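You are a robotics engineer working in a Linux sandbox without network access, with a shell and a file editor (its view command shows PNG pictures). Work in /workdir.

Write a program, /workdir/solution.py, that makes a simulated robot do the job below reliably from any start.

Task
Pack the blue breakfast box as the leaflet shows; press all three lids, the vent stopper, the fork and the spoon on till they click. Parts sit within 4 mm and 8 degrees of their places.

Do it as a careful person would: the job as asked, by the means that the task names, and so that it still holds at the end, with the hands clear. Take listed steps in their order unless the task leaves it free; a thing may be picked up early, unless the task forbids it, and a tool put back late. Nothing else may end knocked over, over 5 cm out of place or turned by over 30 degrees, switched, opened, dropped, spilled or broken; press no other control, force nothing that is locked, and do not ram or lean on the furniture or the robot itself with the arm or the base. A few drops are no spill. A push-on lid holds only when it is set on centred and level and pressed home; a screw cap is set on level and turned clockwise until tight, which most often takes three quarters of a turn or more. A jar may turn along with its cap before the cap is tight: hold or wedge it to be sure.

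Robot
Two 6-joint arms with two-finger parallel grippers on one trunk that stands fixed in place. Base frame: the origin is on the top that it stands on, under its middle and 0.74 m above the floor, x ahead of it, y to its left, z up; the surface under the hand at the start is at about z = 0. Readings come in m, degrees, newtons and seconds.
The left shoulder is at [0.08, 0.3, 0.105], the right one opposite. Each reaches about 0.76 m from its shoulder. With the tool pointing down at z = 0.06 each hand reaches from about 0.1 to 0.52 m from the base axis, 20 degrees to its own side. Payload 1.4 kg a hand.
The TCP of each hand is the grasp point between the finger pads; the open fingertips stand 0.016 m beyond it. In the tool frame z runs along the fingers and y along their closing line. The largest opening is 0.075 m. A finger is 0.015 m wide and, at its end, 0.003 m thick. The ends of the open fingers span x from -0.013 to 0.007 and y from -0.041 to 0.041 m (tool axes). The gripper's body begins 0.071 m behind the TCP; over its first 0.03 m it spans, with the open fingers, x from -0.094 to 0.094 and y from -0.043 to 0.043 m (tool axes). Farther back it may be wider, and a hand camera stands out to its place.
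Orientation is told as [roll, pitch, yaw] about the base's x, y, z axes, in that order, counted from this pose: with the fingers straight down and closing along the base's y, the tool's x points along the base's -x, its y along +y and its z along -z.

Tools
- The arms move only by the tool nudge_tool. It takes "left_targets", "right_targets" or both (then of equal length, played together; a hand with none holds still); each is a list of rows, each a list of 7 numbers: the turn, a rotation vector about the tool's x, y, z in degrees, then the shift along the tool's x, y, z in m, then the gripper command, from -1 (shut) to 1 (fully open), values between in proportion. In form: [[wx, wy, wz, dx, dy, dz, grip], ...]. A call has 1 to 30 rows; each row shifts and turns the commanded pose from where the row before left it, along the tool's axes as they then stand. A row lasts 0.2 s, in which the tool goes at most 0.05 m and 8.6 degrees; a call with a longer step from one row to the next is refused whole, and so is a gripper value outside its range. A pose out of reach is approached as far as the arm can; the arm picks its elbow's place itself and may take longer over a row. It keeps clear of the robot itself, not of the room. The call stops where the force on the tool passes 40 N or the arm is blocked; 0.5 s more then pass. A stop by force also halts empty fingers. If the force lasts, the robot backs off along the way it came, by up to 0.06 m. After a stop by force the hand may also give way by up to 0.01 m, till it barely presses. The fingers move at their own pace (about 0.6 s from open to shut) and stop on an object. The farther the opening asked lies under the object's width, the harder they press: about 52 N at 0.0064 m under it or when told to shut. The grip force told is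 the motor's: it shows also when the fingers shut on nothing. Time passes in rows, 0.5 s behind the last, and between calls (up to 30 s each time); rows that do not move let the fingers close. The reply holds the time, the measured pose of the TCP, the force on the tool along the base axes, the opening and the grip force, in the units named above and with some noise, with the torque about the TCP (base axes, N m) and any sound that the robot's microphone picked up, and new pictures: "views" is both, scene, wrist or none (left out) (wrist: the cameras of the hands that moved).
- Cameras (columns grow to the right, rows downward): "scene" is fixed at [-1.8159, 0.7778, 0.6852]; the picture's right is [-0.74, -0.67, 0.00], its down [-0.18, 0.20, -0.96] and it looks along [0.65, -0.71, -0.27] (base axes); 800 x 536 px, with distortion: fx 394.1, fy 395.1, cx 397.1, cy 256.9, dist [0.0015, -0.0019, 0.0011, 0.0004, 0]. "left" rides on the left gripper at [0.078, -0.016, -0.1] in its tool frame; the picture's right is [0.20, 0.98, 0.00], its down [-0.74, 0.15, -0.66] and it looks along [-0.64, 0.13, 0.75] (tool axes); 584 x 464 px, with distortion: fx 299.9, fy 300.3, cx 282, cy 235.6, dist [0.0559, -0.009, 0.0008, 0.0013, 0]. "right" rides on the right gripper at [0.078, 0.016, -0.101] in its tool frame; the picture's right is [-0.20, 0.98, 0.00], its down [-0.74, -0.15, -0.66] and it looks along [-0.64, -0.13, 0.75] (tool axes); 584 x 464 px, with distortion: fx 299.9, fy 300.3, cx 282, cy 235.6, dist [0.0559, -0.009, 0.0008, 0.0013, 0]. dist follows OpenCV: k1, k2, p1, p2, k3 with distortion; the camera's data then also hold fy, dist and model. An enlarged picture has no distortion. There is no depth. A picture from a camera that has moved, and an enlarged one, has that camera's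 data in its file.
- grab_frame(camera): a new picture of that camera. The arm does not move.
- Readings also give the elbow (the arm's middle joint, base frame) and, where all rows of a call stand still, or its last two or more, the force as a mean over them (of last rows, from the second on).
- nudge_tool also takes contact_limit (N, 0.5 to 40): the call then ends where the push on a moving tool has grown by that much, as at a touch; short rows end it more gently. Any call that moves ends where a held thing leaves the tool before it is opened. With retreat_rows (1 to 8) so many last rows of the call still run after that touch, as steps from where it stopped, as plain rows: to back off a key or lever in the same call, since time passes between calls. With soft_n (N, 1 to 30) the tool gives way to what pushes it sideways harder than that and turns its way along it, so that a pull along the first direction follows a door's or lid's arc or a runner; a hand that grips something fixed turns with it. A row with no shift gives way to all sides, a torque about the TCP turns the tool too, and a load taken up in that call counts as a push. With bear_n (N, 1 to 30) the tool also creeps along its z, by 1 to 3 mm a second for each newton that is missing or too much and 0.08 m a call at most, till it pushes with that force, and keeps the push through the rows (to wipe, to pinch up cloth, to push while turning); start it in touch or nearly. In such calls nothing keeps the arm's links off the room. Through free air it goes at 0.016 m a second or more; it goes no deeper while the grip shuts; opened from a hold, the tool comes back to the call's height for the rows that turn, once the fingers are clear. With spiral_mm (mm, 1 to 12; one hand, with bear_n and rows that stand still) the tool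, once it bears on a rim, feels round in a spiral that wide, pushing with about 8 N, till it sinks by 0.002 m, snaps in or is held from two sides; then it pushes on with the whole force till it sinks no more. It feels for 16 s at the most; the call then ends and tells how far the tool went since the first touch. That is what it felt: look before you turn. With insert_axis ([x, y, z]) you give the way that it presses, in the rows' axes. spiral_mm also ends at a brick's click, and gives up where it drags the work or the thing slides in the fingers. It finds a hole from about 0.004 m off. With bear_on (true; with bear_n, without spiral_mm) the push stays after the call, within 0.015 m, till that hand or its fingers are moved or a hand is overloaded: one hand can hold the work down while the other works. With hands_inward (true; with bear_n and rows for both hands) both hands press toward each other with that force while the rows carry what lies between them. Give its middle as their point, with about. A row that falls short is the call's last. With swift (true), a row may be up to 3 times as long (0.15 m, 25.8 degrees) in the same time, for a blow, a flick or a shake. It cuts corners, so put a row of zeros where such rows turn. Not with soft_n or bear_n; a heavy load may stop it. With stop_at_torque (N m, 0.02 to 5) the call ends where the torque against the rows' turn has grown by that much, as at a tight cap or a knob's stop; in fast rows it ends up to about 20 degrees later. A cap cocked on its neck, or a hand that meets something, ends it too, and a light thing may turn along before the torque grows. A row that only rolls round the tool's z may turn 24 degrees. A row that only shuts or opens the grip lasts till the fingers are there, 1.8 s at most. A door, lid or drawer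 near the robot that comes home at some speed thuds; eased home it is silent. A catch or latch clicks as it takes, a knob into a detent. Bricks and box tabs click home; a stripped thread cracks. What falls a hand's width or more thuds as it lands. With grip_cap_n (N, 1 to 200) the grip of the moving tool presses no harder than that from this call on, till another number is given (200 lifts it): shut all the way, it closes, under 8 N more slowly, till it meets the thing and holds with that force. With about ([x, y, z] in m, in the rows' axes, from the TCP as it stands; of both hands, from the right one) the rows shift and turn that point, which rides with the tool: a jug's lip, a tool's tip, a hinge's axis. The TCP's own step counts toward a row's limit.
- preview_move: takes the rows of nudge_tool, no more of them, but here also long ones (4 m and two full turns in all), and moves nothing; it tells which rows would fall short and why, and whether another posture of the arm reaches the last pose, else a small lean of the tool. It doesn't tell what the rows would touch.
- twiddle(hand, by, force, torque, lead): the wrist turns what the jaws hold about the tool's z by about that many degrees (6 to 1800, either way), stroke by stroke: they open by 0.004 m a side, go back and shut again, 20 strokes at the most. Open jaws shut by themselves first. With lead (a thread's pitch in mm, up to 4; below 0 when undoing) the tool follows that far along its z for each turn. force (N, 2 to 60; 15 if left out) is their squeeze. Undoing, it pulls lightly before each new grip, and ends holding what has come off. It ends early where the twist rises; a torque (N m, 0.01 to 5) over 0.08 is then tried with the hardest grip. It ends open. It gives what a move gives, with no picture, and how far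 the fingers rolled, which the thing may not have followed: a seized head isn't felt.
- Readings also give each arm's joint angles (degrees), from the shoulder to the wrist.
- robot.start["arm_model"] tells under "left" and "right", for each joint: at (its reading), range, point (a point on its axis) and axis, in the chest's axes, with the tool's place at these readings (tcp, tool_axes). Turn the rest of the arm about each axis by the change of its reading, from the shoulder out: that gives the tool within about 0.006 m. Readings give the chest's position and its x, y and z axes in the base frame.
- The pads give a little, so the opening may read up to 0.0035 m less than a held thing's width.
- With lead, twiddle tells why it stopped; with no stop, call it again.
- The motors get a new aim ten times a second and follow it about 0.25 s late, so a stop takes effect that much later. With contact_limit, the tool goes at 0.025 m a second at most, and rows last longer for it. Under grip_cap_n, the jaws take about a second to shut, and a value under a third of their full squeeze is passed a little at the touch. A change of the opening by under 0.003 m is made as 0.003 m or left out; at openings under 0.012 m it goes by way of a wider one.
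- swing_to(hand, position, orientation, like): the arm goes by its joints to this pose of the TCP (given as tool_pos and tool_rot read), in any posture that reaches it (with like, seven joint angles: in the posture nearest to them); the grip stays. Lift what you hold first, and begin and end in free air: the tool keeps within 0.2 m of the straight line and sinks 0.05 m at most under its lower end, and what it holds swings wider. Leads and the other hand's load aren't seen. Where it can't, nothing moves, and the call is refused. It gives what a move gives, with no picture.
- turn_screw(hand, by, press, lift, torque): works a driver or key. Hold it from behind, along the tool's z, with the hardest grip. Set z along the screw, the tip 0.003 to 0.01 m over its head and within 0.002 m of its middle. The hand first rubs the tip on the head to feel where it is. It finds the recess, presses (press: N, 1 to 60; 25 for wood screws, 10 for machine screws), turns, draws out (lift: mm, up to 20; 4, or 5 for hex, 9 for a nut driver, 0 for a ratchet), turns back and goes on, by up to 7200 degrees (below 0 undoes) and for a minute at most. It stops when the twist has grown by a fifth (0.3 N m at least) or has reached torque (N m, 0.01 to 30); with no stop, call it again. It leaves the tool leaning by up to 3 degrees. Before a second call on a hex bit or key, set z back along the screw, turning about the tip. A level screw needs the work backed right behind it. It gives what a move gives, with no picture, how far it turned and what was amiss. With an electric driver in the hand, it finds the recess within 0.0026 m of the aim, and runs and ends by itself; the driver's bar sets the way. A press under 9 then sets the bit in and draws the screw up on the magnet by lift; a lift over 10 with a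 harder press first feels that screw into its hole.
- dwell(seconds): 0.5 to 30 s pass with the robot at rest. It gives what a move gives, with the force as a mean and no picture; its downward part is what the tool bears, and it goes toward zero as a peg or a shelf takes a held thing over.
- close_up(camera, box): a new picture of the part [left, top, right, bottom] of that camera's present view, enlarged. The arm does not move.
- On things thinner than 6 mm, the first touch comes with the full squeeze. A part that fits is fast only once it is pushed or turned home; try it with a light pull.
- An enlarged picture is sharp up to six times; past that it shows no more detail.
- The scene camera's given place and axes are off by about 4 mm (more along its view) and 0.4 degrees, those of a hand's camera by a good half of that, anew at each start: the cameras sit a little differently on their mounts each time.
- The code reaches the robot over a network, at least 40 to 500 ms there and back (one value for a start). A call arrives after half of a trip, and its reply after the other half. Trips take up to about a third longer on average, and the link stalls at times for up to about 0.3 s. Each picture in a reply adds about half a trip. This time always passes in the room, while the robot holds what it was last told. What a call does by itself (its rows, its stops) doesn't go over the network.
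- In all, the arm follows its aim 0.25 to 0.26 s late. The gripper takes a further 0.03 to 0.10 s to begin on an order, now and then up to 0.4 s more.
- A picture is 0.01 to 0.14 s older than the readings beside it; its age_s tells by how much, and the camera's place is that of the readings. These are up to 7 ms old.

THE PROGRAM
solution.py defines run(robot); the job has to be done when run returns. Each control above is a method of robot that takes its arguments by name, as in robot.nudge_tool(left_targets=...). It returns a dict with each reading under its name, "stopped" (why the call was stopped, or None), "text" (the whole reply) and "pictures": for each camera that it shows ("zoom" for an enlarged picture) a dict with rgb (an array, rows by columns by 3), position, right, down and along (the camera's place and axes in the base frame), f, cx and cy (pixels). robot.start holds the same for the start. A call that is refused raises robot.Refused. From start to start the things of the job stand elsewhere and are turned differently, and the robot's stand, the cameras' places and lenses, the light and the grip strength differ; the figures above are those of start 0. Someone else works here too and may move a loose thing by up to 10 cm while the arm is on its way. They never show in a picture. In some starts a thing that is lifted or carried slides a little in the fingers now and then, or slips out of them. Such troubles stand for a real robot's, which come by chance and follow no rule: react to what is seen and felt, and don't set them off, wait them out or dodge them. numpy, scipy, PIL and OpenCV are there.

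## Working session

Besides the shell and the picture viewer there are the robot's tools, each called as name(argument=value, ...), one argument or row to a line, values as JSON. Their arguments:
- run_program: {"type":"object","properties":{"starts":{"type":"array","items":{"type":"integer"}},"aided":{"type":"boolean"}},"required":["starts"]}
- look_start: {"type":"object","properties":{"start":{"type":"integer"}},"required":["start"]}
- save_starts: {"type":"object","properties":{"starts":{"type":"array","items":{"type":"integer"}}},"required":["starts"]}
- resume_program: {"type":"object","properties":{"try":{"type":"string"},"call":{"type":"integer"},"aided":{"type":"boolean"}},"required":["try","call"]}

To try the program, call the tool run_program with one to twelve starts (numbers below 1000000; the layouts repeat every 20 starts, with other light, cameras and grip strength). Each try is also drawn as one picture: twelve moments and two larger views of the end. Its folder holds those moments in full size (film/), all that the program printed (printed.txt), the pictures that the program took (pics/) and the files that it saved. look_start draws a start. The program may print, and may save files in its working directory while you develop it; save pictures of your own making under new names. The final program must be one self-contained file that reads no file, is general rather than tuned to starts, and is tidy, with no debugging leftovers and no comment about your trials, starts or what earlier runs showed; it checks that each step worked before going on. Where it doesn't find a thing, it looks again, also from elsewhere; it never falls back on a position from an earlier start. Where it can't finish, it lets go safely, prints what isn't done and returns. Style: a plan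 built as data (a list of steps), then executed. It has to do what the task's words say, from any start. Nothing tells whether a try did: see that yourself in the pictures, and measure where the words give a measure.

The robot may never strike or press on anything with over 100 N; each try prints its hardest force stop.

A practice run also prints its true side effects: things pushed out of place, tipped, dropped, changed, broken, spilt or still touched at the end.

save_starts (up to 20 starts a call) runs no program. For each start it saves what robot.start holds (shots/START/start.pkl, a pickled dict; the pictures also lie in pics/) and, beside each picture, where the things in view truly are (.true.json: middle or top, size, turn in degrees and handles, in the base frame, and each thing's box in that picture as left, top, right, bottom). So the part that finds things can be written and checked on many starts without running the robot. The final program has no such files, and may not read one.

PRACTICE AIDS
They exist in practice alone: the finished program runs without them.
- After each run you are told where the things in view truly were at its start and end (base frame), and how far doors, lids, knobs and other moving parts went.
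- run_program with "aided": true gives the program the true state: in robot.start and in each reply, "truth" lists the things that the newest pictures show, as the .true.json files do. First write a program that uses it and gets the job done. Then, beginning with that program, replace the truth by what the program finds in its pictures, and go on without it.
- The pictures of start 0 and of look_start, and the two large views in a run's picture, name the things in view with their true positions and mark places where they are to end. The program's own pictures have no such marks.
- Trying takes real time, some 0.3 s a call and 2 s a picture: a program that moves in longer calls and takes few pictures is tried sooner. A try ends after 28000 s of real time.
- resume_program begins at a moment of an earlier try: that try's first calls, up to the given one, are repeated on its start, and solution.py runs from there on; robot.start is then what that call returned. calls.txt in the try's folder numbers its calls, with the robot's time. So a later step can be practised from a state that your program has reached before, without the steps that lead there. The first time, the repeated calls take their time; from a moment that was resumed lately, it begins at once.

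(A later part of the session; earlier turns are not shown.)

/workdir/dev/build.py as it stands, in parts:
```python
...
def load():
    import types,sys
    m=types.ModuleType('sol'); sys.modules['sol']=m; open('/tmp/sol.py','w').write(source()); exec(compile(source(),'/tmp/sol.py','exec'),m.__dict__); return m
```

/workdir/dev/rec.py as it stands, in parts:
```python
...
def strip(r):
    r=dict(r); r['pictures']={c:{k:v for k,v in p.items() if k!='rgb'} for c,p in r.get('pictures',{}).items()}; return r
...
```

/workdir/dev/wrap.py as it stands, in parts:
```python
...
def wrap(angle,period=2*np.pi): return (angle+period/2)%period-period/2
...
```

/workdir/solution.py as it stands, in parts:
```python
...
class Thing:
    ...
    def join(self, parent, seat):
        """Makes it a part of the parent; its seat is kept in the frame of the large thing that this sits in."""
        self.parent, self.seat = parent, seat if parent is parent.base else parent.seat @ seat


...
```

View /workdir/v/b.png

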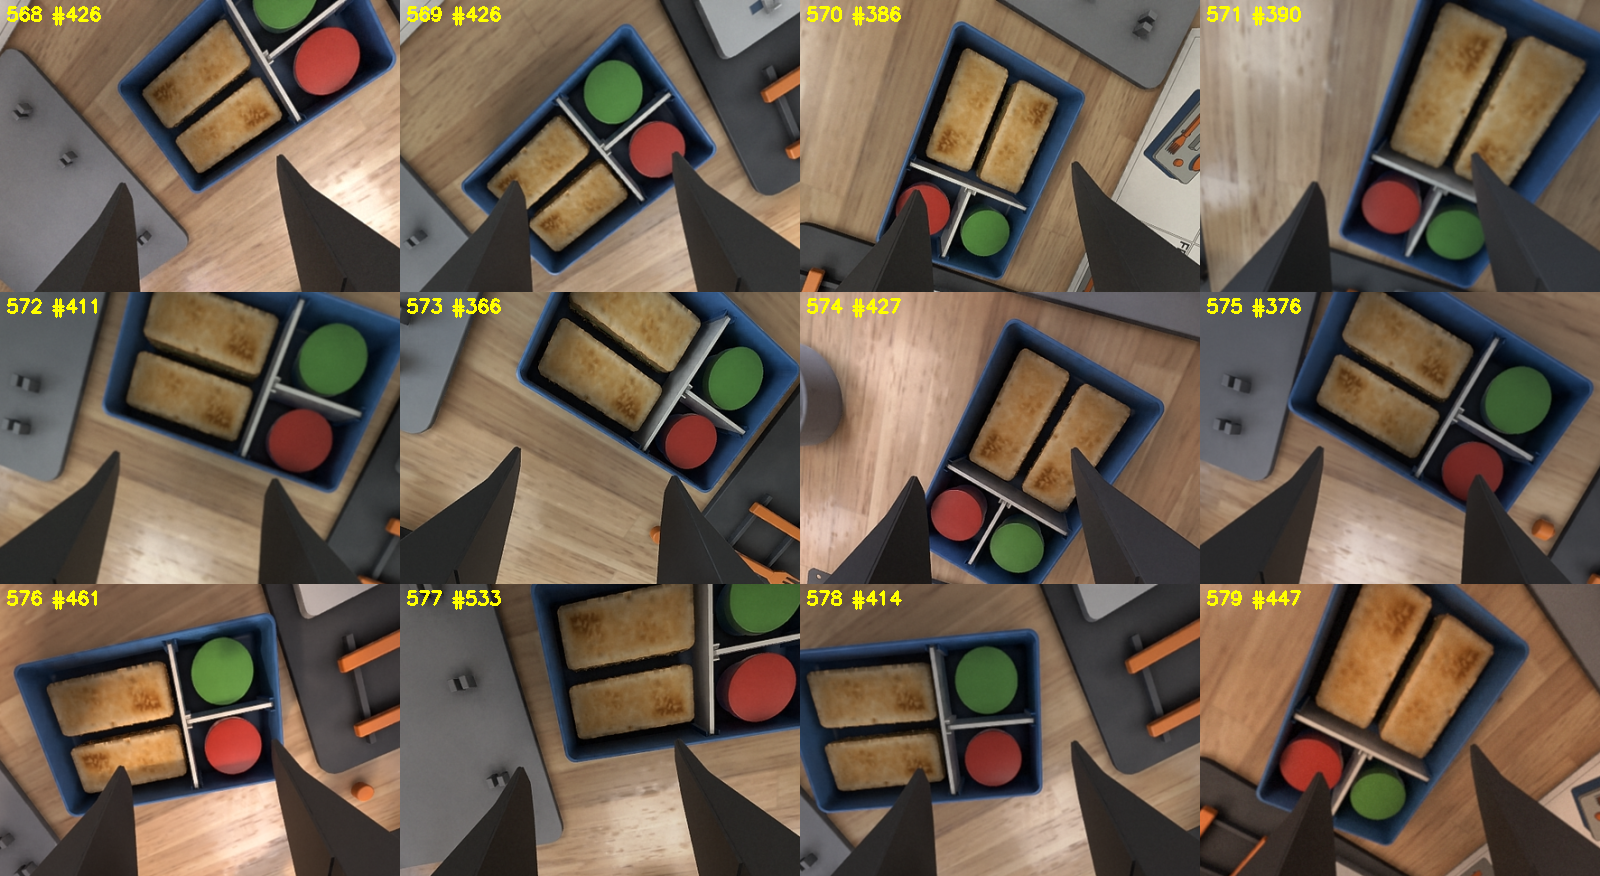

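```bash
cd /workdir; ./py - <<'EOF'
import json,glob,os,numpy as np
r='/workdir/runs/159_start576'
L=[l.split() for l in open(r+'/calls.txt') if l.strip()]
t=[float(l[1]) for l in L]; d=np.diff([0]+t)
s=''
for l,x in zip(L,d):
    if l[3]=='close_up': s+=f' [P{l[0]}]'
    elif l[3]=='nudge_tool': s+=f' {x:.1f}'
    else: s+=' v'
import textwrap; print('\n'.join(textwrap.wrap(s,200)))
EOF
cmp solution.py runs/159_start576/solution.py && echo same file
```

```text
 4.1 [P2] 2.5 [P4] 2.1 [P6] 2.7 [P8] 6.7 1.6 [P11] 2.7 [P13] 2.1 [P15] 3.9 [P17] 4.1 [P19] 2.4 [P21] 2.1 [P23] 2.7 [P25] 6.7 1.4 [P28] 2.5 [P30] 2.0 [P32] 3.9 [P34] 24.4 6.6 2.6 [P38] 4.7 [P40] 6.4
[P42] 6.2 [P44] 1.7 [P46] 1.1 1.5 1.0 0.8 1.8 3.9 7.1 0.8 [P55] [P56] 1.4 0.8 [P59] [P60] 1.0 0.8 2.8 [P64] [P65] 1.2 1.9 5.6 6.0 [P70] 7.6 5.5 3.1 [P74] 5.7 [P76] 7.4 1.4 [P79] 7.7 1.8 6.8 5.4 [P84]
1.7 [P86] 1.1 1.4 1.0 0.8 1.9 6.7 0.8 4.8 0.8 [P96] [P97] 1.4 0.9 [P100] [P101] 1.0 0.8 2.8 [P105] [P106] 1.2 1.8 3.9 2.2 [P111] 7.7 v 3.8 [P115] 1.7 [P117] 1.1 1.5 1.6 0.8 1.8 6.1 7.8 0.8 [P126]
[P127] 1.7 2.5 [P130] [P131] 1.4 0.8 0.8 [P135] [P136] 1.3 1.8 5.8 4.2 [P141] v v 2.5 [P145] 1.0 v 6.6 6.2 3.0 [P151] 6.8 [P153] 3.9 [P155] v 4.4 [P158] v 3.8 [P161] 27.6 v v v v 6.7 [P168] 1.3 [P170]
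1.7 1.8 1.4 0.8 1.8 v v v 6.6 6.7 1.2 2.2 1.0 1.1 1.6 4.7 [P187] 6.9 [P189] 4.9 [P191] 7.3 [P193] 1.7 [P195] 1.1 1.5 1.8 0.8 1.6 4.9 7.9 1.8 0.9 [P205] [P206] 1.5 2.4 [P209] [P210] 1.0 0.9 0.9 [P214]
[P215] 1.2 1.8 6.8 1.8 4.1 [P221] 5.6 3.4 [P224] 1.7 [P226] 1.1 1.5 1.5 0.8 1.8 6.8 2.2 7.2 0.8 [P236] [P237] 1.7 1.2 [P240] [P241] 1.3 0.8 1.2 [P245] [P246] 1.4 1.1 1.0 1.0 1.0 1.0 1.1 1.3 5.7 3.8
[P257] 16.6 5.0 6.7 1.8 [P262] 1.9 [P264] 1.1 1.2 1.5 0.9 1.8 4.5 2.5 1.1 0.8 1.8 9.0 5.9 [P277] 1.9 [P279] 1.1 1.2 1.5 0.8 1.9 v 6.7 1.4 5.6 0.8 [P290] [P291] 1.5 1.2 [P294] [P295] 1.1 0.8 1.4 1.1
1.0 [P301] [P302] 1.2 1.0 1.0 1.1 1.0 1.0 1.0 1.0 1.1 1.0 1.0 1.3 1.1 1.2 [P317] [P318] 1.0 1.3 [P321] [P322] 1.0 0.8 1.2 [P326] [P327] 1.2 1.0 1.0 1.0 1.4 1.2 4.4 2.6 [P336] 4.2 [P338] 1.5 [P340] 1.1
1.6 1.5 0.8 0.8 0.9 1.4 1.6 2.7 [P350] 5.3 3.0 [P353] 1.9 [P355] 1.2 1.7 2.2 0.9 4.6 1.4 5.7 7.7 0.8 [P365] [P366] 1.5 2.6 [P369] [P370] 1.0 0.9 0.8 [P374] [P375] 1.2 1.9 5.4 3.7 [P380] 8.3 5.0 3.7
[P384] 1.9 [P386] 1.4 1.8 1.6 0.8 4.6 1.4 6.4 8.0 3.0 0.8 [P397] [P398] 1.4 2.4 [P401] [P402] 0.9 0.9 0.8 [P406] [P407] 1.0 1.8 5.2 3.5 [P412] 1.9 [P414] 1.9 [P416] 2.1 [P418] 3.4 [P420] 1.7 [P422]
1.1 1.6 1.0 0.9 1.8 5.5 4.9 0.8 2.7 [P432] 2.7 [P434] [P435] 2.0 0.8 [P438] [P439] 1.5 0.8 1.2 [P443] [P444] 1.8 1.0 1.0 1.0 1.0 1.0 1.5 1.2 3.8 3.9 [P455] v 5.6 [P458] v v 5.7 [P462] v v v 6.1 [P467]
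v v v v v 4.6 [P474] 1.9 [P476] 1.1 1.3 1.0 0.8 1.8 v v 5.8 5.9 0.8 [P487] [P488] 2.3 1.2 [P491] [P492] 1.6 0.8 1.0 [P496] [P497] 1.8 1.0 1.0 1.0 1.0 1.0 1.4 1.2 4.4 1.8 [P508] v v 6.0 [P512] 1.9
[P514] 1.2 1.2 1.0 0.9 1.8 4.0 4.3 0.8 [P523] [P524] 1.8 1.1 [P527] [P528] 1.4 0.8 1.0 [P532] [P533] 1.6 1.1 1.0 1.1 1.0 1.0 1.0 1.0 1.5 1.2 3.6 3.1 [P546] 3.5 [P548] 1.9 [P550] 1.1 1.0 1.1 0.8 1.8
3.9 5.1 0.8 [P559] [P560] 2.0 1.0 [P563] [P564] 1.6 0.8 1.2 [P568] [P569] 1.8 1.0 1.1 1.0 1.0 1.2 3.6 4.2 [P578] 6.8 3.8
same file
```

run_program(
  starts=[580,581,582,583,584,585,586,587,588,589,590,591],
)

```text
start 580: the program ran to its end; ended at 917 s after 517 calls; force stops 0; side effects: none; picture: runs/160_start580/film.png
truly, at the start (base frame, m): blue breakfast box middle [0.306, -0.043, 0.028], turned -97.0 degrees; long divider middle [0.404, 0.128, 0.033], turned -90.0 degrees; short divider middle [0.259, 0.13, 0.033], turned 0.0 degrees; green dip pot middle [0.135, 0.151, 0.018], turned -166.0 degrees; red dip pot middle [0.234, 0.295, 0.028], turned -90.0 degrees; toasted sandwich middle [0.501, 0.359, 0.024], turned -55.0 degrees; toasted sandwich middle [0.173, 0.007, 0.016], turned -111.0 degrees; green pot lid middle [0.314, 0.21, 0.015], turned -90.0 degrees; red pot lid middle [0.291, 0.379, 0.015], turned -117.0 degrees; box lid middle [0.461, -0.399, 0.026], turned -171.0 degrees; orange fork middle [0.234, -0.309, 0.023], turned -90.0 degrees; orange spoon middle [0.294, -0.308, 0.023], turned -90.0 degrees; black packing board middle [0.344, -0.355, 0.009], turned -90.0 degrees; grey packing board middle [0.344, 0.235, 0.013], turned -90.0 degrees; leaflet middle [0.609, -0.066, 0.133], turned -91.0 degrees; napkin middle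 [0.326, -0.62, 0.024], its own corners [[0.333, -0.635, 0.001], [0.389, -0.701, 0.005], [0.402, -0.629, 0.031], [0.207, -0.533, 0.003]], 23% lying open
truly, at the end (base frame, m): blue breakfast box middle [0.307, -0.045, 0.028], turned -97.0 degrees; long divider middle [0.304, -0.067, 0.027], turned -97.0 degrees; toasted sandwich middle [0.284, -0.005, 0.02], turned 83.0 degrees; red pot lid middle [0.269, -0.098, 0.037], turned 114.0 degrees; box lid middle [0.307, -0.045, 0.064], turned -97.0 degrees; orange vent stopper middle [0.298, -0.119, 0.063], turned -11.0 degrees; orange fork middle [0.265, -0.039, 0.068], turned -97.0 degrees; orange spoon middle [0.35, -0.05, 0.068], turned -97.0 degrees; napkin middle [0.326, -0.62, 0.024], its own corners [[0.333, -0.635, 0.001], [0.389, -0.701, 0.005], [0.402, -0.629, 0.031], [0.207, -0.533, 0.003]], 23% lying open; black packing board middle [0.344, -0.355, 0.009], turned -90.0 degrees; grey packing board middle [0.344, 0.235, 0.013], turned -90.0 degrees

start 581: the program ran to its end; ended at 1128 s after 618 calls; force stops 0; side effects: none; picture: runs/160_start581/film.png
truly, at the start (base frame, m): blue breakfast box middle [0.326, 0.015, 0.028], turned -97.0 degrees; long divider middle [0.404, 0.228, 0.033], turned -90.0 degrees; green dip pot middle [0.24, 0.146, 0.021], turned -1.0 degrees; red dip pot middle [0.234, 0.395, 0.028], turned -90.0 degrees; toasted sandwich middle [0.159, 0.455, 0.016], turned -91.0 degrees; toasted sandwich middle [0.519, 0.322, 0.021], turned -109.0 degrees; green pot lid middle [0.314, 0.31, 0.015], turned -90.0 degrees; red pot lid middle [0.144, 0.194, 0.005], turned 165.0 degrees; box lid middle [0.404, -0.225, 0.026], turned -90.0 degrees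; orange fork middle [0.234, -0.209, 0.023], turned -90.0 degrees; orange spoon middle [0.294, -0.208, 0.023], turned -90.0 degrees; grey packing board middle [0.344, 0.335, 0.013], turned -90.0 degrees; black packing board middle [0.344, -0.255, 0.009], turned -90.0 degrees; napkin middle [0.326, -0.52, 0.024], its own corners [[0.333, -0.535, 0.001], [0.389, -0.601, 0.005], [0.402, -0.529, 0.031], [0.207, -0.433, 0.003]], 23% lying open; leaflet middle [0.596, 0.04, 0.133], turned -90.0 degrees; black parts board middle [0.384, 0.35, -0.271], turned -90.0 degrees
truly, at the end (base frame, m): blue breakfast box middle [0.325, 0.016, 0.028], turned -97.0 degrees; long divider middle [0.322, -0.006, 0.027], turned -98.0 degrees; toasted sandwich middle [0.304, 0.057, 0.02], turned 83.0 degrees; green pot lid middle [0.348, -0.047, 0.037], turned -82.0 degrees; box lid middle [0.325, 0.016, 0.064], turned -97.0 degrees; orange vent stopper middle [0.315, -0.058, 0.063], turned 157.0 degrees; orange fork middle [0.282, 0.022, 0.068], turned -97.0 degrees; orange spoon middle [0.368, 0.011, 0.068], turned -98.0 degrees; napkin middle [0.326, -0.52, 0.024], its own corners [[0.333, -0.535, 0.001], [0.389, -0.601, 0.005], [0.402, -0.529, 0.031], [0.207, -0.433, 0.003]], 23% lying open; grey packing board middle [0.344, 0.335, 0.013], turned -90.0 degrees; black packing board middle [0.344, -0.255, 0.009], turned -90.0 degrees

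start 582: the program ran to its end; ended at 982 s after 531 calls; force stops 0; side effects: none; picture: runs/160_start582/film.png
truly, at the start (base frame, m): blue breakfast box middle [0.327, -0.044, 0.028], turned -98.0 degrees; long divider middle [0.404, 0.128, 0.033], turned -90.0 degrees; short divider middle [0.259, 0.13, 0.033], turned 0.0 degrees; green dip pot middle [0.151, 0.164, 0.018], turned 115.0 degrees; red dip pot middle [0.234, 0.295, 0.028], turned -90.0 degrees; toasted sandwich middle [0.34, 0.293, 0.026], turned 19.0 degrees; toasted sandwich middle [0.181, 0.005, 0.016], turned -160.0 degrees; green pot lid middle [0.314, 0.21, 0.015], turned -90.0 degrees; red pot lid middle [0.332, 0.384, 0.015], turned -77.0 degrees; box lid middle [0.381, -0.314, 0.026], turned -94.0 degrees; orange fork middle [0.212, -0.285, 0.023], turned -94.0 degrees; orange spoon middle [0.272, -0.289, 0.023], turned -94.0 degrees; grey packing board middle [0.344, 0.235, 0.013], turned -90.0 degrees; black packing board middle [0.319, -0.339, 0.009], turned -94.0 degrees; leaflet middle [0.6, -0.051, 0.133], turned -90.0 degrees; napkin middle [0.326, -0.62, 0.024], its own corners [[0.333, -0.635, 0.001], [0.389, -0.701, 0.005], [0.402, -0.629, 0.031], [0.207, -0.533, 0.003]], 23% lying open
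truly, at the end (base frame, m): blue breakfast box middle [0.329, -0.048, 0.028], turned -99.0 degrees; long divider middle [0.325, -0.07, 0.027], turned -99.0 degrees; toasted sandwich middle [0.308, -0.007, 0.02], turned -98.0 degrees; red pot lid middle [0.292, -0.101, 0.037], turned 169.0 degrees; box lid middle [0.329, -0.048, 0.064], turned -98.0 degrees; orange vent stopper middle [0.318, -0.122, 0.063], turned -134.0 degrees; orange fork middle [0.286, -0.042, 0.068], turned -99.0 degrees; orange spoon middle [0.372, -0.054, 0.068], turned -98.0 degrees; napkin middle [0.326, -0.62, 0.024], its own corners [[0.333, -0.635, 0.001], [0.389, -0.701, 0.005], [0.402, -0.629, 0.031], [0.207, -0.533, 0.003]], 23% lying open; black packing board middle [0.319, -0.339, 0.009], turned -94.0 degrees; grey packing board middle [0.344, 0.235, 0.013], turned -90.0 degrees

start 583: the program ran to its end; ended at 971 s after 543 calls; force stops 0; side effects: none; picture: runs/160_start583/film.png
truly, at the start (base frame, m): blue breakfast box middle [0.281, -0.025, 0.028], turned -107.0 degrees; long divider middle [0.354, 0.178, 0.033], turned -90.0 degrees; short divider middle [0.209, 0.18, 0.033], turned 0.0 degrees; green dip pot middle [0.382, 0.473, 0.021], turned 175.0 degrees; red dip pot middle [0.184, 0.345, 0.028], turned -90.0 degrees; toasted sandwich middle [0.405, 0.367, 0.026], turned -7.0 degrees; toasted sandwich middle [0.373, 0.291, 0.026], turned -170.0 degrees; green pot lid middle [0.264, 0.26, 0.015], turned -90.0 degrees; red pot lid middle [0.131, 0.182, 0.012], turned 78.0 degrees; box lid middle [0.342, -0.275, 0.026], turned -88.0 degrees; orange fork middle [0.172, -0.264, 0.023], turned -88.0 degrees; orange spoon middle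 [0.232, -0.262, 0.023], turned -88.0 degrees; grey packing board middle [0.294, 0.285, 0.013], turned -90.0 degrees; black packing board middle [0.283, -0.307, 0.009], turned -88.0 degrees; leaflet middle [0.566, -0.034, 0.133], turned -91.0 degrees; napkin middle [0.276, -0.57, 0.024], its own corners [[0.283, -0.585, 0.001], [0.339, -0.651, 0.005], [0.352, -0.579, 0.031], [0.157, -0.483, 0.003]], 23% lying open
truly, at the end (base frame, m): blue breakfast box middle [0.281, -0.025, 0.028], turned -106.0 degrees; long divider middle [0.275, -0.046, 0.027], turned -106.0 degrees; green dip pot middle [0.295, -0.089, 0.022], turned -28.0 degrees; toasted sandwich middle [0.266, 0.019, 0.02], turned -106.0 degrees; toasted sandwich middle [0.317, 0.003, 0.02], turned -106.0 degrees; box lid middle [0.281, -0.025, 0.064], turned -106.0 degrees; orange vent stopper middle [0.26, -0.096, 0.063], turned 52.0 degrees; orange fork middle [0.239, -0.012, 0.068], turned -106.0 degrees; orange spoon middle [0.322, -0.036, 0.068], turned -106.0 degrees; napkin middle [0.276, -0.57, 0.024], its own corners [[0.283, -0.585, 0.001], [0.339, -0.651, 0.005], [0.352, -0.579, 0.031], [0.157, -0.483, 0.003]], 23% lying open; black packing board middle [0.283, -0.307, 0.009], turned -88.0 degrees; grey packing board middle [0.294, 0.285, 0.013], turned -90.0 degrees

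start 584: the program ran to its end; ended at 954 s after 609 calls; force stops 0; side effects: none; picture: runs/160_start584/film.png
truly, at the start (base frame, m): blue breakfast box middle [0.322, 0.031, 0.028], turned -73.0 degrees; long divider middle [0.404, 0.228, 0.033], turned -90.0 degrees; green dip pot middle [0.233, 0.189, 0.028], turned -86.0 degrees; toasted sandwich middle [0.451, 0.381, 0.026], turned -62.0 degrees; toasted sandwich middle [0.306, 0.483, 0.026], turned -41.0 degrees; green pot lid middle [0.314, 0.31, 0.015], turned -90.0 degrees; box lid middle [0.404, -0.225, 0.026], turned -90.0 degrees; orange vent stopper middle [0.446, -0.073, 0.009], turned -44.0 degrees; grey packing board middle [0.344, 0.335, 0.013], turned -90.0 degrees; black packing board middle [0.344, -0.255, 0.009], turned -90.0 degrees; napkin middle [0.326, -0.52, 0.024], its own corners [[0.333, -0.535, 0.001], [0.389, -0.601, 0.005], [0.402, -0.529, 0.031], [0.207, -0.433, 0.003]], 23% lying open; leaflet middle [0.617, 0.02, 0.133], turned -91.0 degrees; blue cooling board middle [0.384, -0.27, -0.264], turned -90.0 degrees
truly, at the end (base frame, m): blue breakfast box middle [0.353, 0.023, 0.028], turned -67.0 degrees; long divider middle [0.361, 0.003, 0.027], turned -67.0 degrees; toasted sandwich middle [0.364, 0.068, 0.02], turned -66.0 degrees; toasted sandwich middle [0.313, 0.047, 0.02], turned -67.0 degrees; green pot lid middle [0.403, -0.018, 0.037], turned -98.0 degrees; box lid middle [0.353, 0.023, 0.064], turned -67.0 degrees; orange vent stopper middle [0.383, -0.045, 0.063], turned -170.0 degrees; orange fork middle [0.314, 0.006, 0.068], turned -67.0 degrees; orange spoon middle [0.393, 0.04, 0.068], turned -67.0 degrees; napkin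 middle [0.326, -0.52, 0.024], its own corners [[0.333, -0.535, 0.001], [0.389, -0.601, 0.005], [0.402, -0.529, 0.031], [0.207, -0.433, 0.003]], 23% lying open; grey packing board middle [0.344, 0.335, 0.013], turned -90.0 degrees; black packing board middle [0.344, -0.255, 0.009], turned -90.0 degrees

start 585: the program ran to its end; ended at 1129 s after 513 calls; force stops 0; side effects: none; picture: runs/160_start585/film.png
truly, at the start (base frame, m): blue breakfast box middle [0.341, -0.057, 0.028], turned -98.0 degrees; long divider middle [0.404, 0.128, 0.033], turned -90.0 degrees; short divider middle [0.259, 0.13, 0.033], turned 0.0 degrees; green dip pot middle [0.385, 0.295, 0.028], turned -43.0 degrees; red dip pot middle [0.234, 0.295, 0.028], turned -90.0 degrees; toasted sandwich middle [0.484, 0.338, 0.026], turned 50.0 degrees; toasted sandwich middle [0.334, 0.4, 0.023], turned -78.0 degrees; green pot lid middle [0.314, 0.21, 0.015], turned -90.0 degrees; red pot lid middle [0.134, 0.182, 0.005], turned -126.0 degrees; box lid middle [0.378, -0.319, 0.026], turned -88.0 degrees; orange fork middle [0.207, -0.31, 0.023], turned -88.0 degrees; orange spoon middle [0.267, -0.307, 0.023], turned -88.0 degrees; grey packing board middle [0.344, 0.235, 0.013], turned -90.0 degrees; black packing board middle [0.319, -0.352, 0.009], turned -88.0 degrees; leaflet middle [0.607, -0.068, 0.133], turned -87.0 degrees; napkin middle [0.326, -0.62, 0.024], its own corners [[0.333, -0.635, 0.001], [0.389, -0.701, 0.005], [0.402, -0.629, 0.031], [0.207, -0.533, 0.003]], 23% lying open
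truly, at the end (base frame, m): blue breakfast box middle [0.341, -0.059, 0.028], turned -98.0 degrees; long divider middle [0.338, -0.08, 0.027], turned -98.0 degrees; green dip pot middle [0.362, -0.121, 0.022], turned 125.0 degrees; toasted sandwich middle [0.373, -0.026, 0.02], turned -98.0 degrees; toasted sandwich middle [0.319, -0.02, 0.02], turned 82.0 degrees; box lid middle [0.341, -0.059, 0.064], turned -98.0 degrees; orange vent stopper middle [0.331, -0.133, 0.063], turned 71.0 degrees; orange fork middle [0.298, -0.053, 0.068], turned -98.0 degrees; orange spoon middle [0.384, -0.065, 0.068], turned -98.0 degrees; napkin middle [0.326, -0.62, 0.024], its own corners [[0.333, -0.635, 0.001], [0.389, -0.701, 0.005], [0.402, -0.629, 0.031], [0.207, -0.533, 0.003]], 23% lying open; black packing board middle [0.319, -0.352, 0.009], turned -88.0 degrees; grey packing board middle [0.344, 0.235, 0.013], turned -90.0 degrees

start 586: the program ran to its end; ended at 1022 s after 547 calls; force stops 0; side effects: none; picture: runs/160_start586/film.png
truly, at the start (base frame, m): blue breakfast box middle [0.286, 0.203, 0.028], turned -90.0 degrees; long divider middle [0.354, 0.378, 0.033], turned -90.0 degrees; short divider middle [0.209, 0.38, 0.033], turned 0.0 degrees; green dip pot middle [0.101, 0.532, 0.018], turned 6.0 degrees; red dip pot middle [0.184, 0.545, 0.028], turned -90.0 degrees; toasted sandwich middle [0.461, 0.559, 0.023], turned 127.0 degrees; toasted sandwich middle [0.358, 0.567, 0.026], turned -105.0 degrees; green pot lid middle [0.264, 0.46, 0.015], turned -90.0 degrees; red pot lid middle [0.397, 0.431, 0.015], turned -2.0 degrees; box lid middle [0.391, -0.117, 0.026], turned 167.0 degrees; orange fork middle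 [0.172, -0.039, 0.023], turned -93.0 degrees; orange spoon middle [0.231, -0.042, 0.023], turned -93.0 degrees; napkin middle [0.276, -0.37, 0.024], its own corners [[0.283, -0.385, 0.001], [0.339, -0.451, 0.005], [0.352, -0.379, 0.031], [0.157, -0.283, 0.003]], 23% lying open; grey packing board middle [0.294, 0.485, 0.013], turned -90.0 degrees; black packing board middle [0.279, -0.091, 0.009], turned -93.0 degrees; black parts board middle [0.334, 0.5, -0.271], turned -90.0 degrees
truly, at the end (base frame, m): blue breakfast box middle [0.284, 0.203, 0.028], turned -89.0 degrees; long divider middle [0.284, 0.182, 0.027], turned -89.0 degrees; short divider middle [0.284, 0.147, 0.027], turned -89.0 degrees; green dip pot middle [0.314, 0.146, 0.022], turned 21.0 degrees; red dip pot middle [0.254, 0.146, 0.022], turned 118.0 degrees; toasted sandwich middle [0.311, 0.241, 0.02], turned 91.0 degrees; toasted sandwich middle [0.255, 0.241, 0.02], turned 91.0 degrees; green pot lid middle [0.314, 0.146, 0.037], turned 119.0 degrees; box lid middle [0.284, 0.203, 0.064], turned -89.0 degrees; orange vent stopper middle [0.285, 0.129, 0.063], turned 32.0 degrees; orange fork middle [0.241, 0.204, 0.068], turned -90.0 degrees; orange spoon middle [0.327, 0.204, 0.068], turned -90.0 degrees; grey packing board middle [0.294, 0.485, 0.013], turned -90.0 degrees; napkin middle [0.276, -0.37, 0.024], its own corners [[0.283, -0.385, 0.001], [0.339, -0.451, 0.005], [0.352, -0.379, 0.031], [0.157, -0.283, 0.003]], 23% lying open

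start 587: the program ran to its end; ended at 995 s after 519 calls; force stops 0; side effects: none; picture: runs/160_start587/film.png
truly, at the start (base frame, m): blue breakfast box middle [0.305, 0.029, 0.028], turned -91.0 degrees; long divider middle [0.404, 0.228, 0.033], turned -90.0 degrees; short divider middle [0.259, 0.23, 0.033], turned 0.0 degrees; green dip pot middle [0.436, 0.117, 0.018], turned 69.0 degrees; toasted sandwich middle [0.404, 0.295, 0.026], turned -135.0 degrees; toasted sandwich middle [0.344, 0.469, 0.026], turned -10.0 degrees; green pot lid middle [0.314, 0.31, 0.015], turned -90.0 degrees; box lid middle [0.404, -0.225, 0.026], turned -90.0 degrees; grey packing board middle [0.344, 0.335, 0.013], turned -90.0 degrees; black packing board middle [0.344, -0.255, 0.009], turned -90.0 degrees; napkin middle [0.326, -0.52, 0.024], its own corners [[0.333, -0.535, 0.001], [0.389, -0.601, 0.005], [0.402, -0.529, 0.031], [0.207, -0.433, 0.003]], 23% lying open; leaflet middle [0.609, 0.065, 0.133], turned -89.0 degrees; blue cooling board middle [0.384, -0.27, -0.264], turned -90.0 degrees; black parts board middle [0.384, 0.35, -0.271], turned -90.0 degrees
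truly, at the end (base frame, m): blue breakfast box middle [0.306, 0.03, 0.028], turned -92.0 degrees; long divider middle [0.304, 0.008, 0.027], turned -92.0 degrees; green dip pot middle [0.334, -0.028, 0.022], turned 55.0 degrees; toasted sandwich middle [0.334, 0.068, 0.02], turned 89.0 degrees; toasted sandwich middle [0.28, 0.069, 0.02], turned -91.0 degrees; green pot lid middle [0.334, -0.028, 0.037], turned -170.0 degrees; box lid middle [0.306, 0.03, 0.064], turned -92.0 degrees; orange vent stopper middle [0.303, -0.044, 0.063], turned 1.0 degrees; orange fork middle [0.263, 0.031, 0.068], turned -92.0 degrees; orange spoon middle [0.349, 0.029, 0.068], turned -91.0 degrees; napkin middle [0.326, -0.52, 0.024], its own corners [[0.333, -0.535, 0.001], [0.389, -0.601, 0.005], [0.402, -0.529, 0.031], [0.207, -0.433, 0.003]], 23% lying open; grey packing board middle [0.344, 0.335, 0.013], turned -90.0 degrees; black packing board middle [0.344, -0.255, 0.009], turned -90.0 degrees

start 588: the program ran to its end; ended at 1175 s after 551 calls; force stops 0; side effects: none; picture: runs/160_start588/film.png
truly, at the start (base frame, m): blue breakfast box middle [0.301, -0.072, 0.028], turned -95.0 degrees; long divider middle [0.404, 0.128, 0.033], turned -90.0 degrees; short divider middle [0.259, 0.13, 0.033], turned 0.0 degrees; green dip pot middle [0.385, 0.397, 0.024], turned 157.0 degrees; red dip pot middle [0.234, 0.295, 0.028], turned -90.0 degrees; toasted sandwich middle [0.22, 0.391, 0.025], turned 165.0 degrees; toasted sandwich middle [0.493, 0.198, 0.026], turned 165.0 degrees; green pot lid middle [0.314, 0.21, 0.015], turned -90.0 degrees; red pot lid middle [0.189, 0.091, 0.011], turned 85.0 degrees; box lid middle [0.384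, -0.321, 0.026], turned -91.0 degrees; orange fork middle [0.214, -0.303, 0.023], turned -91.0 degrees; orange spoon middle [0.274, -0.304, 0.023], turned -91.0 degrees; grey packing board middle [0.344, 0.235, 0.013], turned -90.0 degrees; black packing board middle [0.324, -0.351, 0.009], turned -91.0 degrees; leaflet middle [0.596, -0.06, 0.133], turned -90.0 degrees; napkin middle [0.326, -0.62, 0.024], its own corners [[0.333, -0.635, 0.001], [0.389, -0.701, 0.005], [0.402, -0.629, 0.031], [0.207, -0.533, 0.003]], 23% lying open
truly, at the end (base frame, m): blue breakfast box middle [0.3, -0.077, 0.028], turned -94.0 degrees; long divider middle [0.298, -0.1, 0.027], turned -94.0 degrees; green dip pot middle [0.326, -0.135, 0.022], turned 52.0 degrees; toasted sandwich middle [0.329, -0.041, 0.02], turned 86.0 degrees; box lid middle [0.3, -0.077, 0.064], turned -94.0 degrees; orange vent stopper middle [0.294, -0.151, 0.063], turned -78.0 degrees; orange fork middle [0.257, -0.073, 0.068], turned -94.0 degrees; orange spoon middle [0.343, -0.08, 0.068], turned -94.0 degrees; napkin middle [0.326, -0.62, 0.024], its own corners [[0.333, -0.635, 0.001], [0.389, -0.701, 0.005], [0.402, -0.629, 0.031], [0.207, -0.533, 0.003]], 23% lying open; black packing board middle [0.324, -0.351, 0.009], turned -91.0 degrees; grey packing board middle [0.344, 0.235, 0.013], turned -90.0 degrees

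start 589: the program ran to its end; ended at 970 s after 538 calls; force stops 0; side effects: none; picture: runs/160_start589/film.png
truly, at the start (base frame, m): blue breakfast box middle [0.334, -0.075, 0.028], turned -84.0 degrees; long divider middle [0.404, 0.128, 0.033], turned -90.0 degrees; short divider middle [0.259, 0.13, 0.033], turned 0.0 degrees; green dip pot middle [0.31, 0.072, 0.024], turned 130.0 degrees; toasted sandwich middle [0.139, 0.161, 0.016], turned 44.0 degrees; toasted sandwich middle [0.342, 0.306, 0.026], turned -93.0 degrees; green pot lid middle [0.314, 0.21, 0.015], turned -90.0 degrees; red pot lid middle [0.416, 0.279, 0.015], turned -73.0 degrees; box lid middle [0.404, -0.325, 0.026], turned -90.0 degrees; orange fork middle [0.234, -0.309, 0.023], turned -90.0 degrees; orange spoon middle [0.294, -0.308, 0.023], turned -90.0 degrees; grey packing board middle [0.344, 0.235, 0.013], turned -90.0 degrees; black packing board middle [0.344, -0.355, 0.009], turned -90.0 degrees; leaflet middle [0.612, -0.042, 0.133], turned -88.0 degrees; napkin middle [0.326, -0.62, 0.024], its own corners [[0.333, -0.635, 0.001], [0.389, -0.701, 0.005], [0.402, -0.629, 0.031], [0.207, -0.533, 0.003]], 23% lying open; black parts board middle [0.384, 0.25, -0.271], turned -90.0 degrees
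truly, at the end (base frame, m): blue breakfast box middle [0.333, -0.076, 0.028], turned -85.0 degrees; long divider middle [0.334, -0.097, 0.027], turned -85.0 degrees; toasted sandwich middle [0.302, -0.044, 0.02], turned 96.0 degrees; red pot lid middle [0.308, -0.137, 0.037], turned -24.0 degrees; box lid middle [0.333, -0.076, 0.064], turned -85.0 degrees; orange vent stopper middle [0.339, -0.15, 0.063], turned -49.0 degrees; orange fork middle [0.29, -0.079, 0.068], turned -84.0 degrees; orange spoon middle [0.376, -0.071, 0.068], turned -84.0 degrees; napkin middle [0.326, -0.62, 0.024], its own corners [[0.333, -0.635, 0.001], [0.389, -0.701, 0.005], [0.402, -0.629, 0.031], [0.207, -0.533, 0.003]], 23% lying open; black packing board middle [0.344, -0.355, 0.009], turned -90.0 degrees; grey packing board middle [0.344, 0.235, 0.013], turned -90.0 degrees

start 590: the program ran to its end; ended at 910 s after 510 calls; force stops 0; side effects: none; picture: runs/160_start590/film.png
truly, at the start (base frame, m): blue breakfast box middle [0.333, -0.009, 0.028], turned -91.0 degrees; long divider middle [0.404, 0.178, 0.033], turned -90.0 degrees; short divider middle [0.259, 0.18, 0.033], turned 0.0 degrees; green dip pot middle [0.175, 0.222, 0.023], turned -60.0 degrees; red dip pot middle [0.234, 0.345, 0.028], turned -90.0 degrees; toasted sandwich middle [0.48, 0.363, 0.026], turned -103.0 degrees; toasted sandwich middle [0.34, 0.355, 0.026], turned -24.0 degrees; red pot lid middle [0.196, 0.132, 0.011], turned 121.0 degrees; box lid middle [0.392, -0.255, 0.026], turned -94.0 degrees; orange fork middle [0.224, -0.228, 0.023], turned -94.0 degrees; orange spoon middle [0.284, -0.232, 0.023], turned -94.0 degrees; grey packing board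 middle [0.344, 0.285, 0.013], turned -90.0 degrees; black packing board middle [0.331, -0.281, 0.009], turned -94.0 degrees; napkin middle [0.326, -0.57, 0.024], its own corners [[0.333, -0.585, 0.001], [0.389, -0.651, 0.005], [0.402, -0.579, 0.031], [0.207, -0.483, 0.003]], 23% lying open; leaflet middle [0.602, 0.003, 0.133], turned -89.0 degrees
truly, at the end (base frame, m): blue breakfast box middle [0.333, -0.011, 0.028], turned -91.0 degrees; long divider middle [0.332, -0.032, 0.027], turned -92.0 degrees; toasted sandwich middle [0.306, 0.029, 0.02], turned -91.0 degrees; toasted sandwich middle [0.361, 0.027, 0.02], turned -91.0 degrees; box lid middle [0.333, -0.011, 0.064], turned -91.0 degrees; orange vent stopper middle [0.331, -0.084, 0.063], turned -107.0 degrees; orange fork middle [0.29, -0.009, 0.068], turned -91.0 degrees; orange spoon middle [0.376, -0.011, 0.068], turned -91.0 degrees; napkin middle [0.326, -0.57, 0.024], its own corners [[0.333, -0.585, 0.001], [0.389, -0.651, 0.005], [0.402, -0.579, 0.031], [0.207, -0.483, 0.003]], 23% lying open; black packing board middle [0.331, -0.281, 0.009], turned -94.0 degrees; grey packing board middle [0.344, 0.285, 0.013], turned -90.0 degrees

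start 591: the program ran to its end; ended at 1111 s after 487 calls; force stops 0; side effects: none; picture: runs/160_start591/film.png
truly, at the start (base frame, m): blue breakfast box middle [0.343, -0.059, 0.028], turned -98.0 degrees; long divider middle [0.404, 0.128, 0.033], turned -90.0 degrees; short divider middle [0.259, 0.13, 0.033], turned 0.0 degrees; green dip pot middle [0.165, 0.127, 0.018], turned -106.0 degrees; red dip pot middle [0.234, 0.295, 0.028], turned -90.0 degrees; toasted sandwich middle [0.278, 0.374, 0.026], turned -165.0 degrees; toasted sandwich middle [0.475, 0.237, 0.026], turned -1.0 degrees; green pot lid middle [0.314, 0.21, 0.015], turned -90.0 degrees; red pot lid middle [0.115, -0.054, 0.005], turned -138.0 degrees; box lid middle [0.394, -0.329, 0.026], turned -93.0 degrees; orange fork middle [0.225, -0.305, 0.023], turned -93.0 degrees; orange spoon middle [0.285, -0.307, 0.023], turned -93.0 degrees; grey packing board middle [0.344, 0.235, 0.013], turned -90.0 degrees; black packing board middle [0.332, -0.356, 0.009], turned -93.0 degrees; leaflet middle [0.609, -0.047, 0.133], turned -90.0 degrees; napkin middle [0.326, -0.62, 0.024], its own corners [[0.333, -0.635, 0.001], [0.389, -0.701, 0.005], [0.402, -0.629, 0.031], [0.207, -0.533, 0.003]], 23% lying open
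truly, at the end (base frame, m): blue breakfast box middle [0.345, -0.059, 0.028], turned -97.0 degrees; long divider middle [0.341, -0.08, 0.027], turned -97.0 degrees; toasted sandwich middle [0.322, -0.02, 0.02], turned 83.0 degrees; toasted sandwich middle [0.376, -0.026, 0.02], turned -97.0 degrees; box lid middle [0.345, -0.059, 0.064], turned -97.0 degrees; orange vent stopper middle [0.335, -0.132, 0.063], turned 34.0 degrees; orange fork middle [0.302, -0.053, 0.068], turned -97.0 degrees; orange spoon middle [0.387, -0.064, 0.068], turned -97.0 degrees; napkin middle [0.326, -0.62, 0.024], its own corners [[0.333, -0.635, 0.001], [0.389, -0.701, 0.005], [0.402, -0.629, 0.031], [0.207, -0.533, 0.003]], 23% lying open; black packing board middle [0.332, -0.356, 0.009], turned -93.0 degrees; grey packing board middle [0.344, 0.235, 0.013], turned -90.0 degrees
```

```bash
cd /workdir; wc -c runs/160_*/printed.txt | tail -1; ./py - <<'EOF'
import cv2,glob,json,numpy as np
r='/workdir/runs/160_start584'
print(json.load(open(sorted(glob.glob(r+'/pics/*_zoom.json'))[20])).keys())
L={int(l.split()[0]):float(l.split()[1]) for l in open(r+'/calls.txt') if l.strip()}
out=[]
for f in sorted(glob.glob(r+'/pics/*_zoom.png')):
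    j=json.load(open(f[:-4]+'.json')); im=cv2.imread(f); h=cv2.cvtColor(im,cv2.COLOR_BGR2HSV); H,Sa,V=[h[...,i].astype(int) for i in range(3)]
    b=((H>98)&(H<122)&(Sa>110)&(V>30)).astype(np.uint8); b=cv2.morphologyEx(b,cv2.MORPH_OPEN,np.ones((7,7)))
    if b.sum()<8000 or b[0].any() or b[-1].any() or b[:,0].any() or b[:,-1].any(): continue
    v,u=np.nonzero(b); R=np.array([j['right'],j['down'],j['along']]); p=np.array(j['position'])
    d=np.c_[(u-j['cx'])/j['f'],(v-j['cy'])/j['f'],np.ones(len(u))]@R; P=p+d*((0.04-p[2])/d[:,2:])
    (cx,cy),(w,hh),a=cv2.minAreaRect((P[:,:2]*1000).astype(np.float32))
    if 170<max(w,hh)<250: out.append(f"{f.split('/')[-1][:3]}:{cx:.0f},{cy:.0f}")
print(' '.join(out))
EOF
```

```text
0 total
dict_keys(['position', 'right', 'down', 'along', 'f', 'cx', 'cy', 'age_s'])
010:332,68 014:305,45 031:335,32 035:309,20 037:315,44 145:327,61 362:366,25 366:366,65 438:386,58 474:336,25 477:379,38 478:339,25 483:336,24
```

View /workdir/runs/160_start584/film.png

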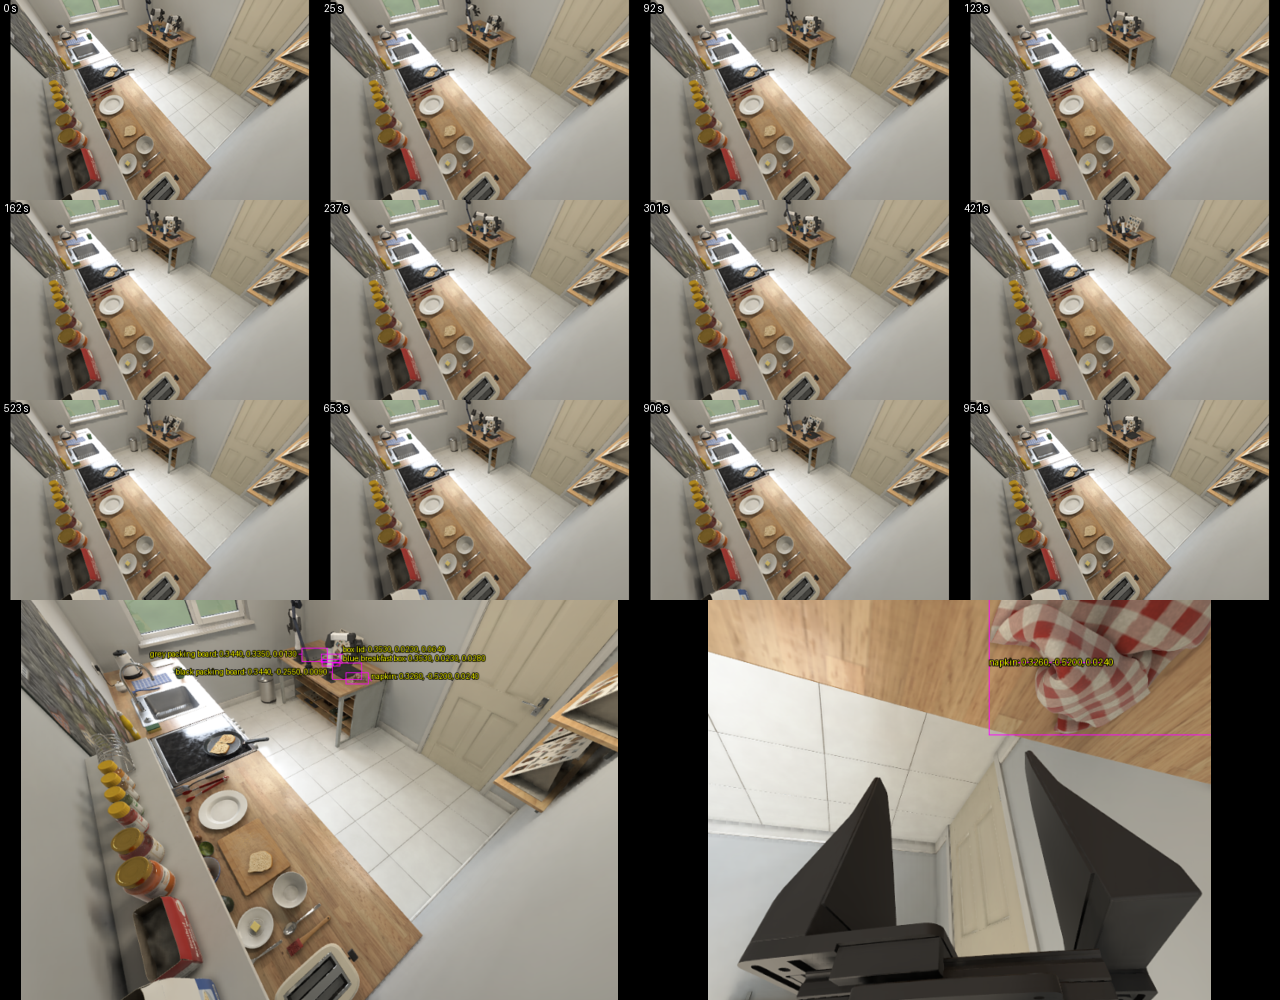

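```bash
cd /workdir; ./py - <<'EOF'
import cv2,glob,json,numpy as np
r='/workdir/runs/160_start584'; ims=[]
fs=[f for f in sorted(glob.glob(r+'/pics/*_zoom.png')) if 140<=int(f.split('/')[-1][:3])<=366]
for f in fs:
    im=cv2.resize(cv2.imread(f),(196,156),interpolation=cv2.INTER_AREA); cv2.putText(im,f.split('/')[-1][:3],(4,16),0,0.55,(0,255,255),2); ims.append(im)
while len(ims)%9: ims.append(ims[0]*0)
cv2.imwrite('/workdir/v/b.png',np.vstack([np.hstack(ims[i:i+9]) for i in range(0,len(ims),9)]))
EOF
```

```text
(no output)
```

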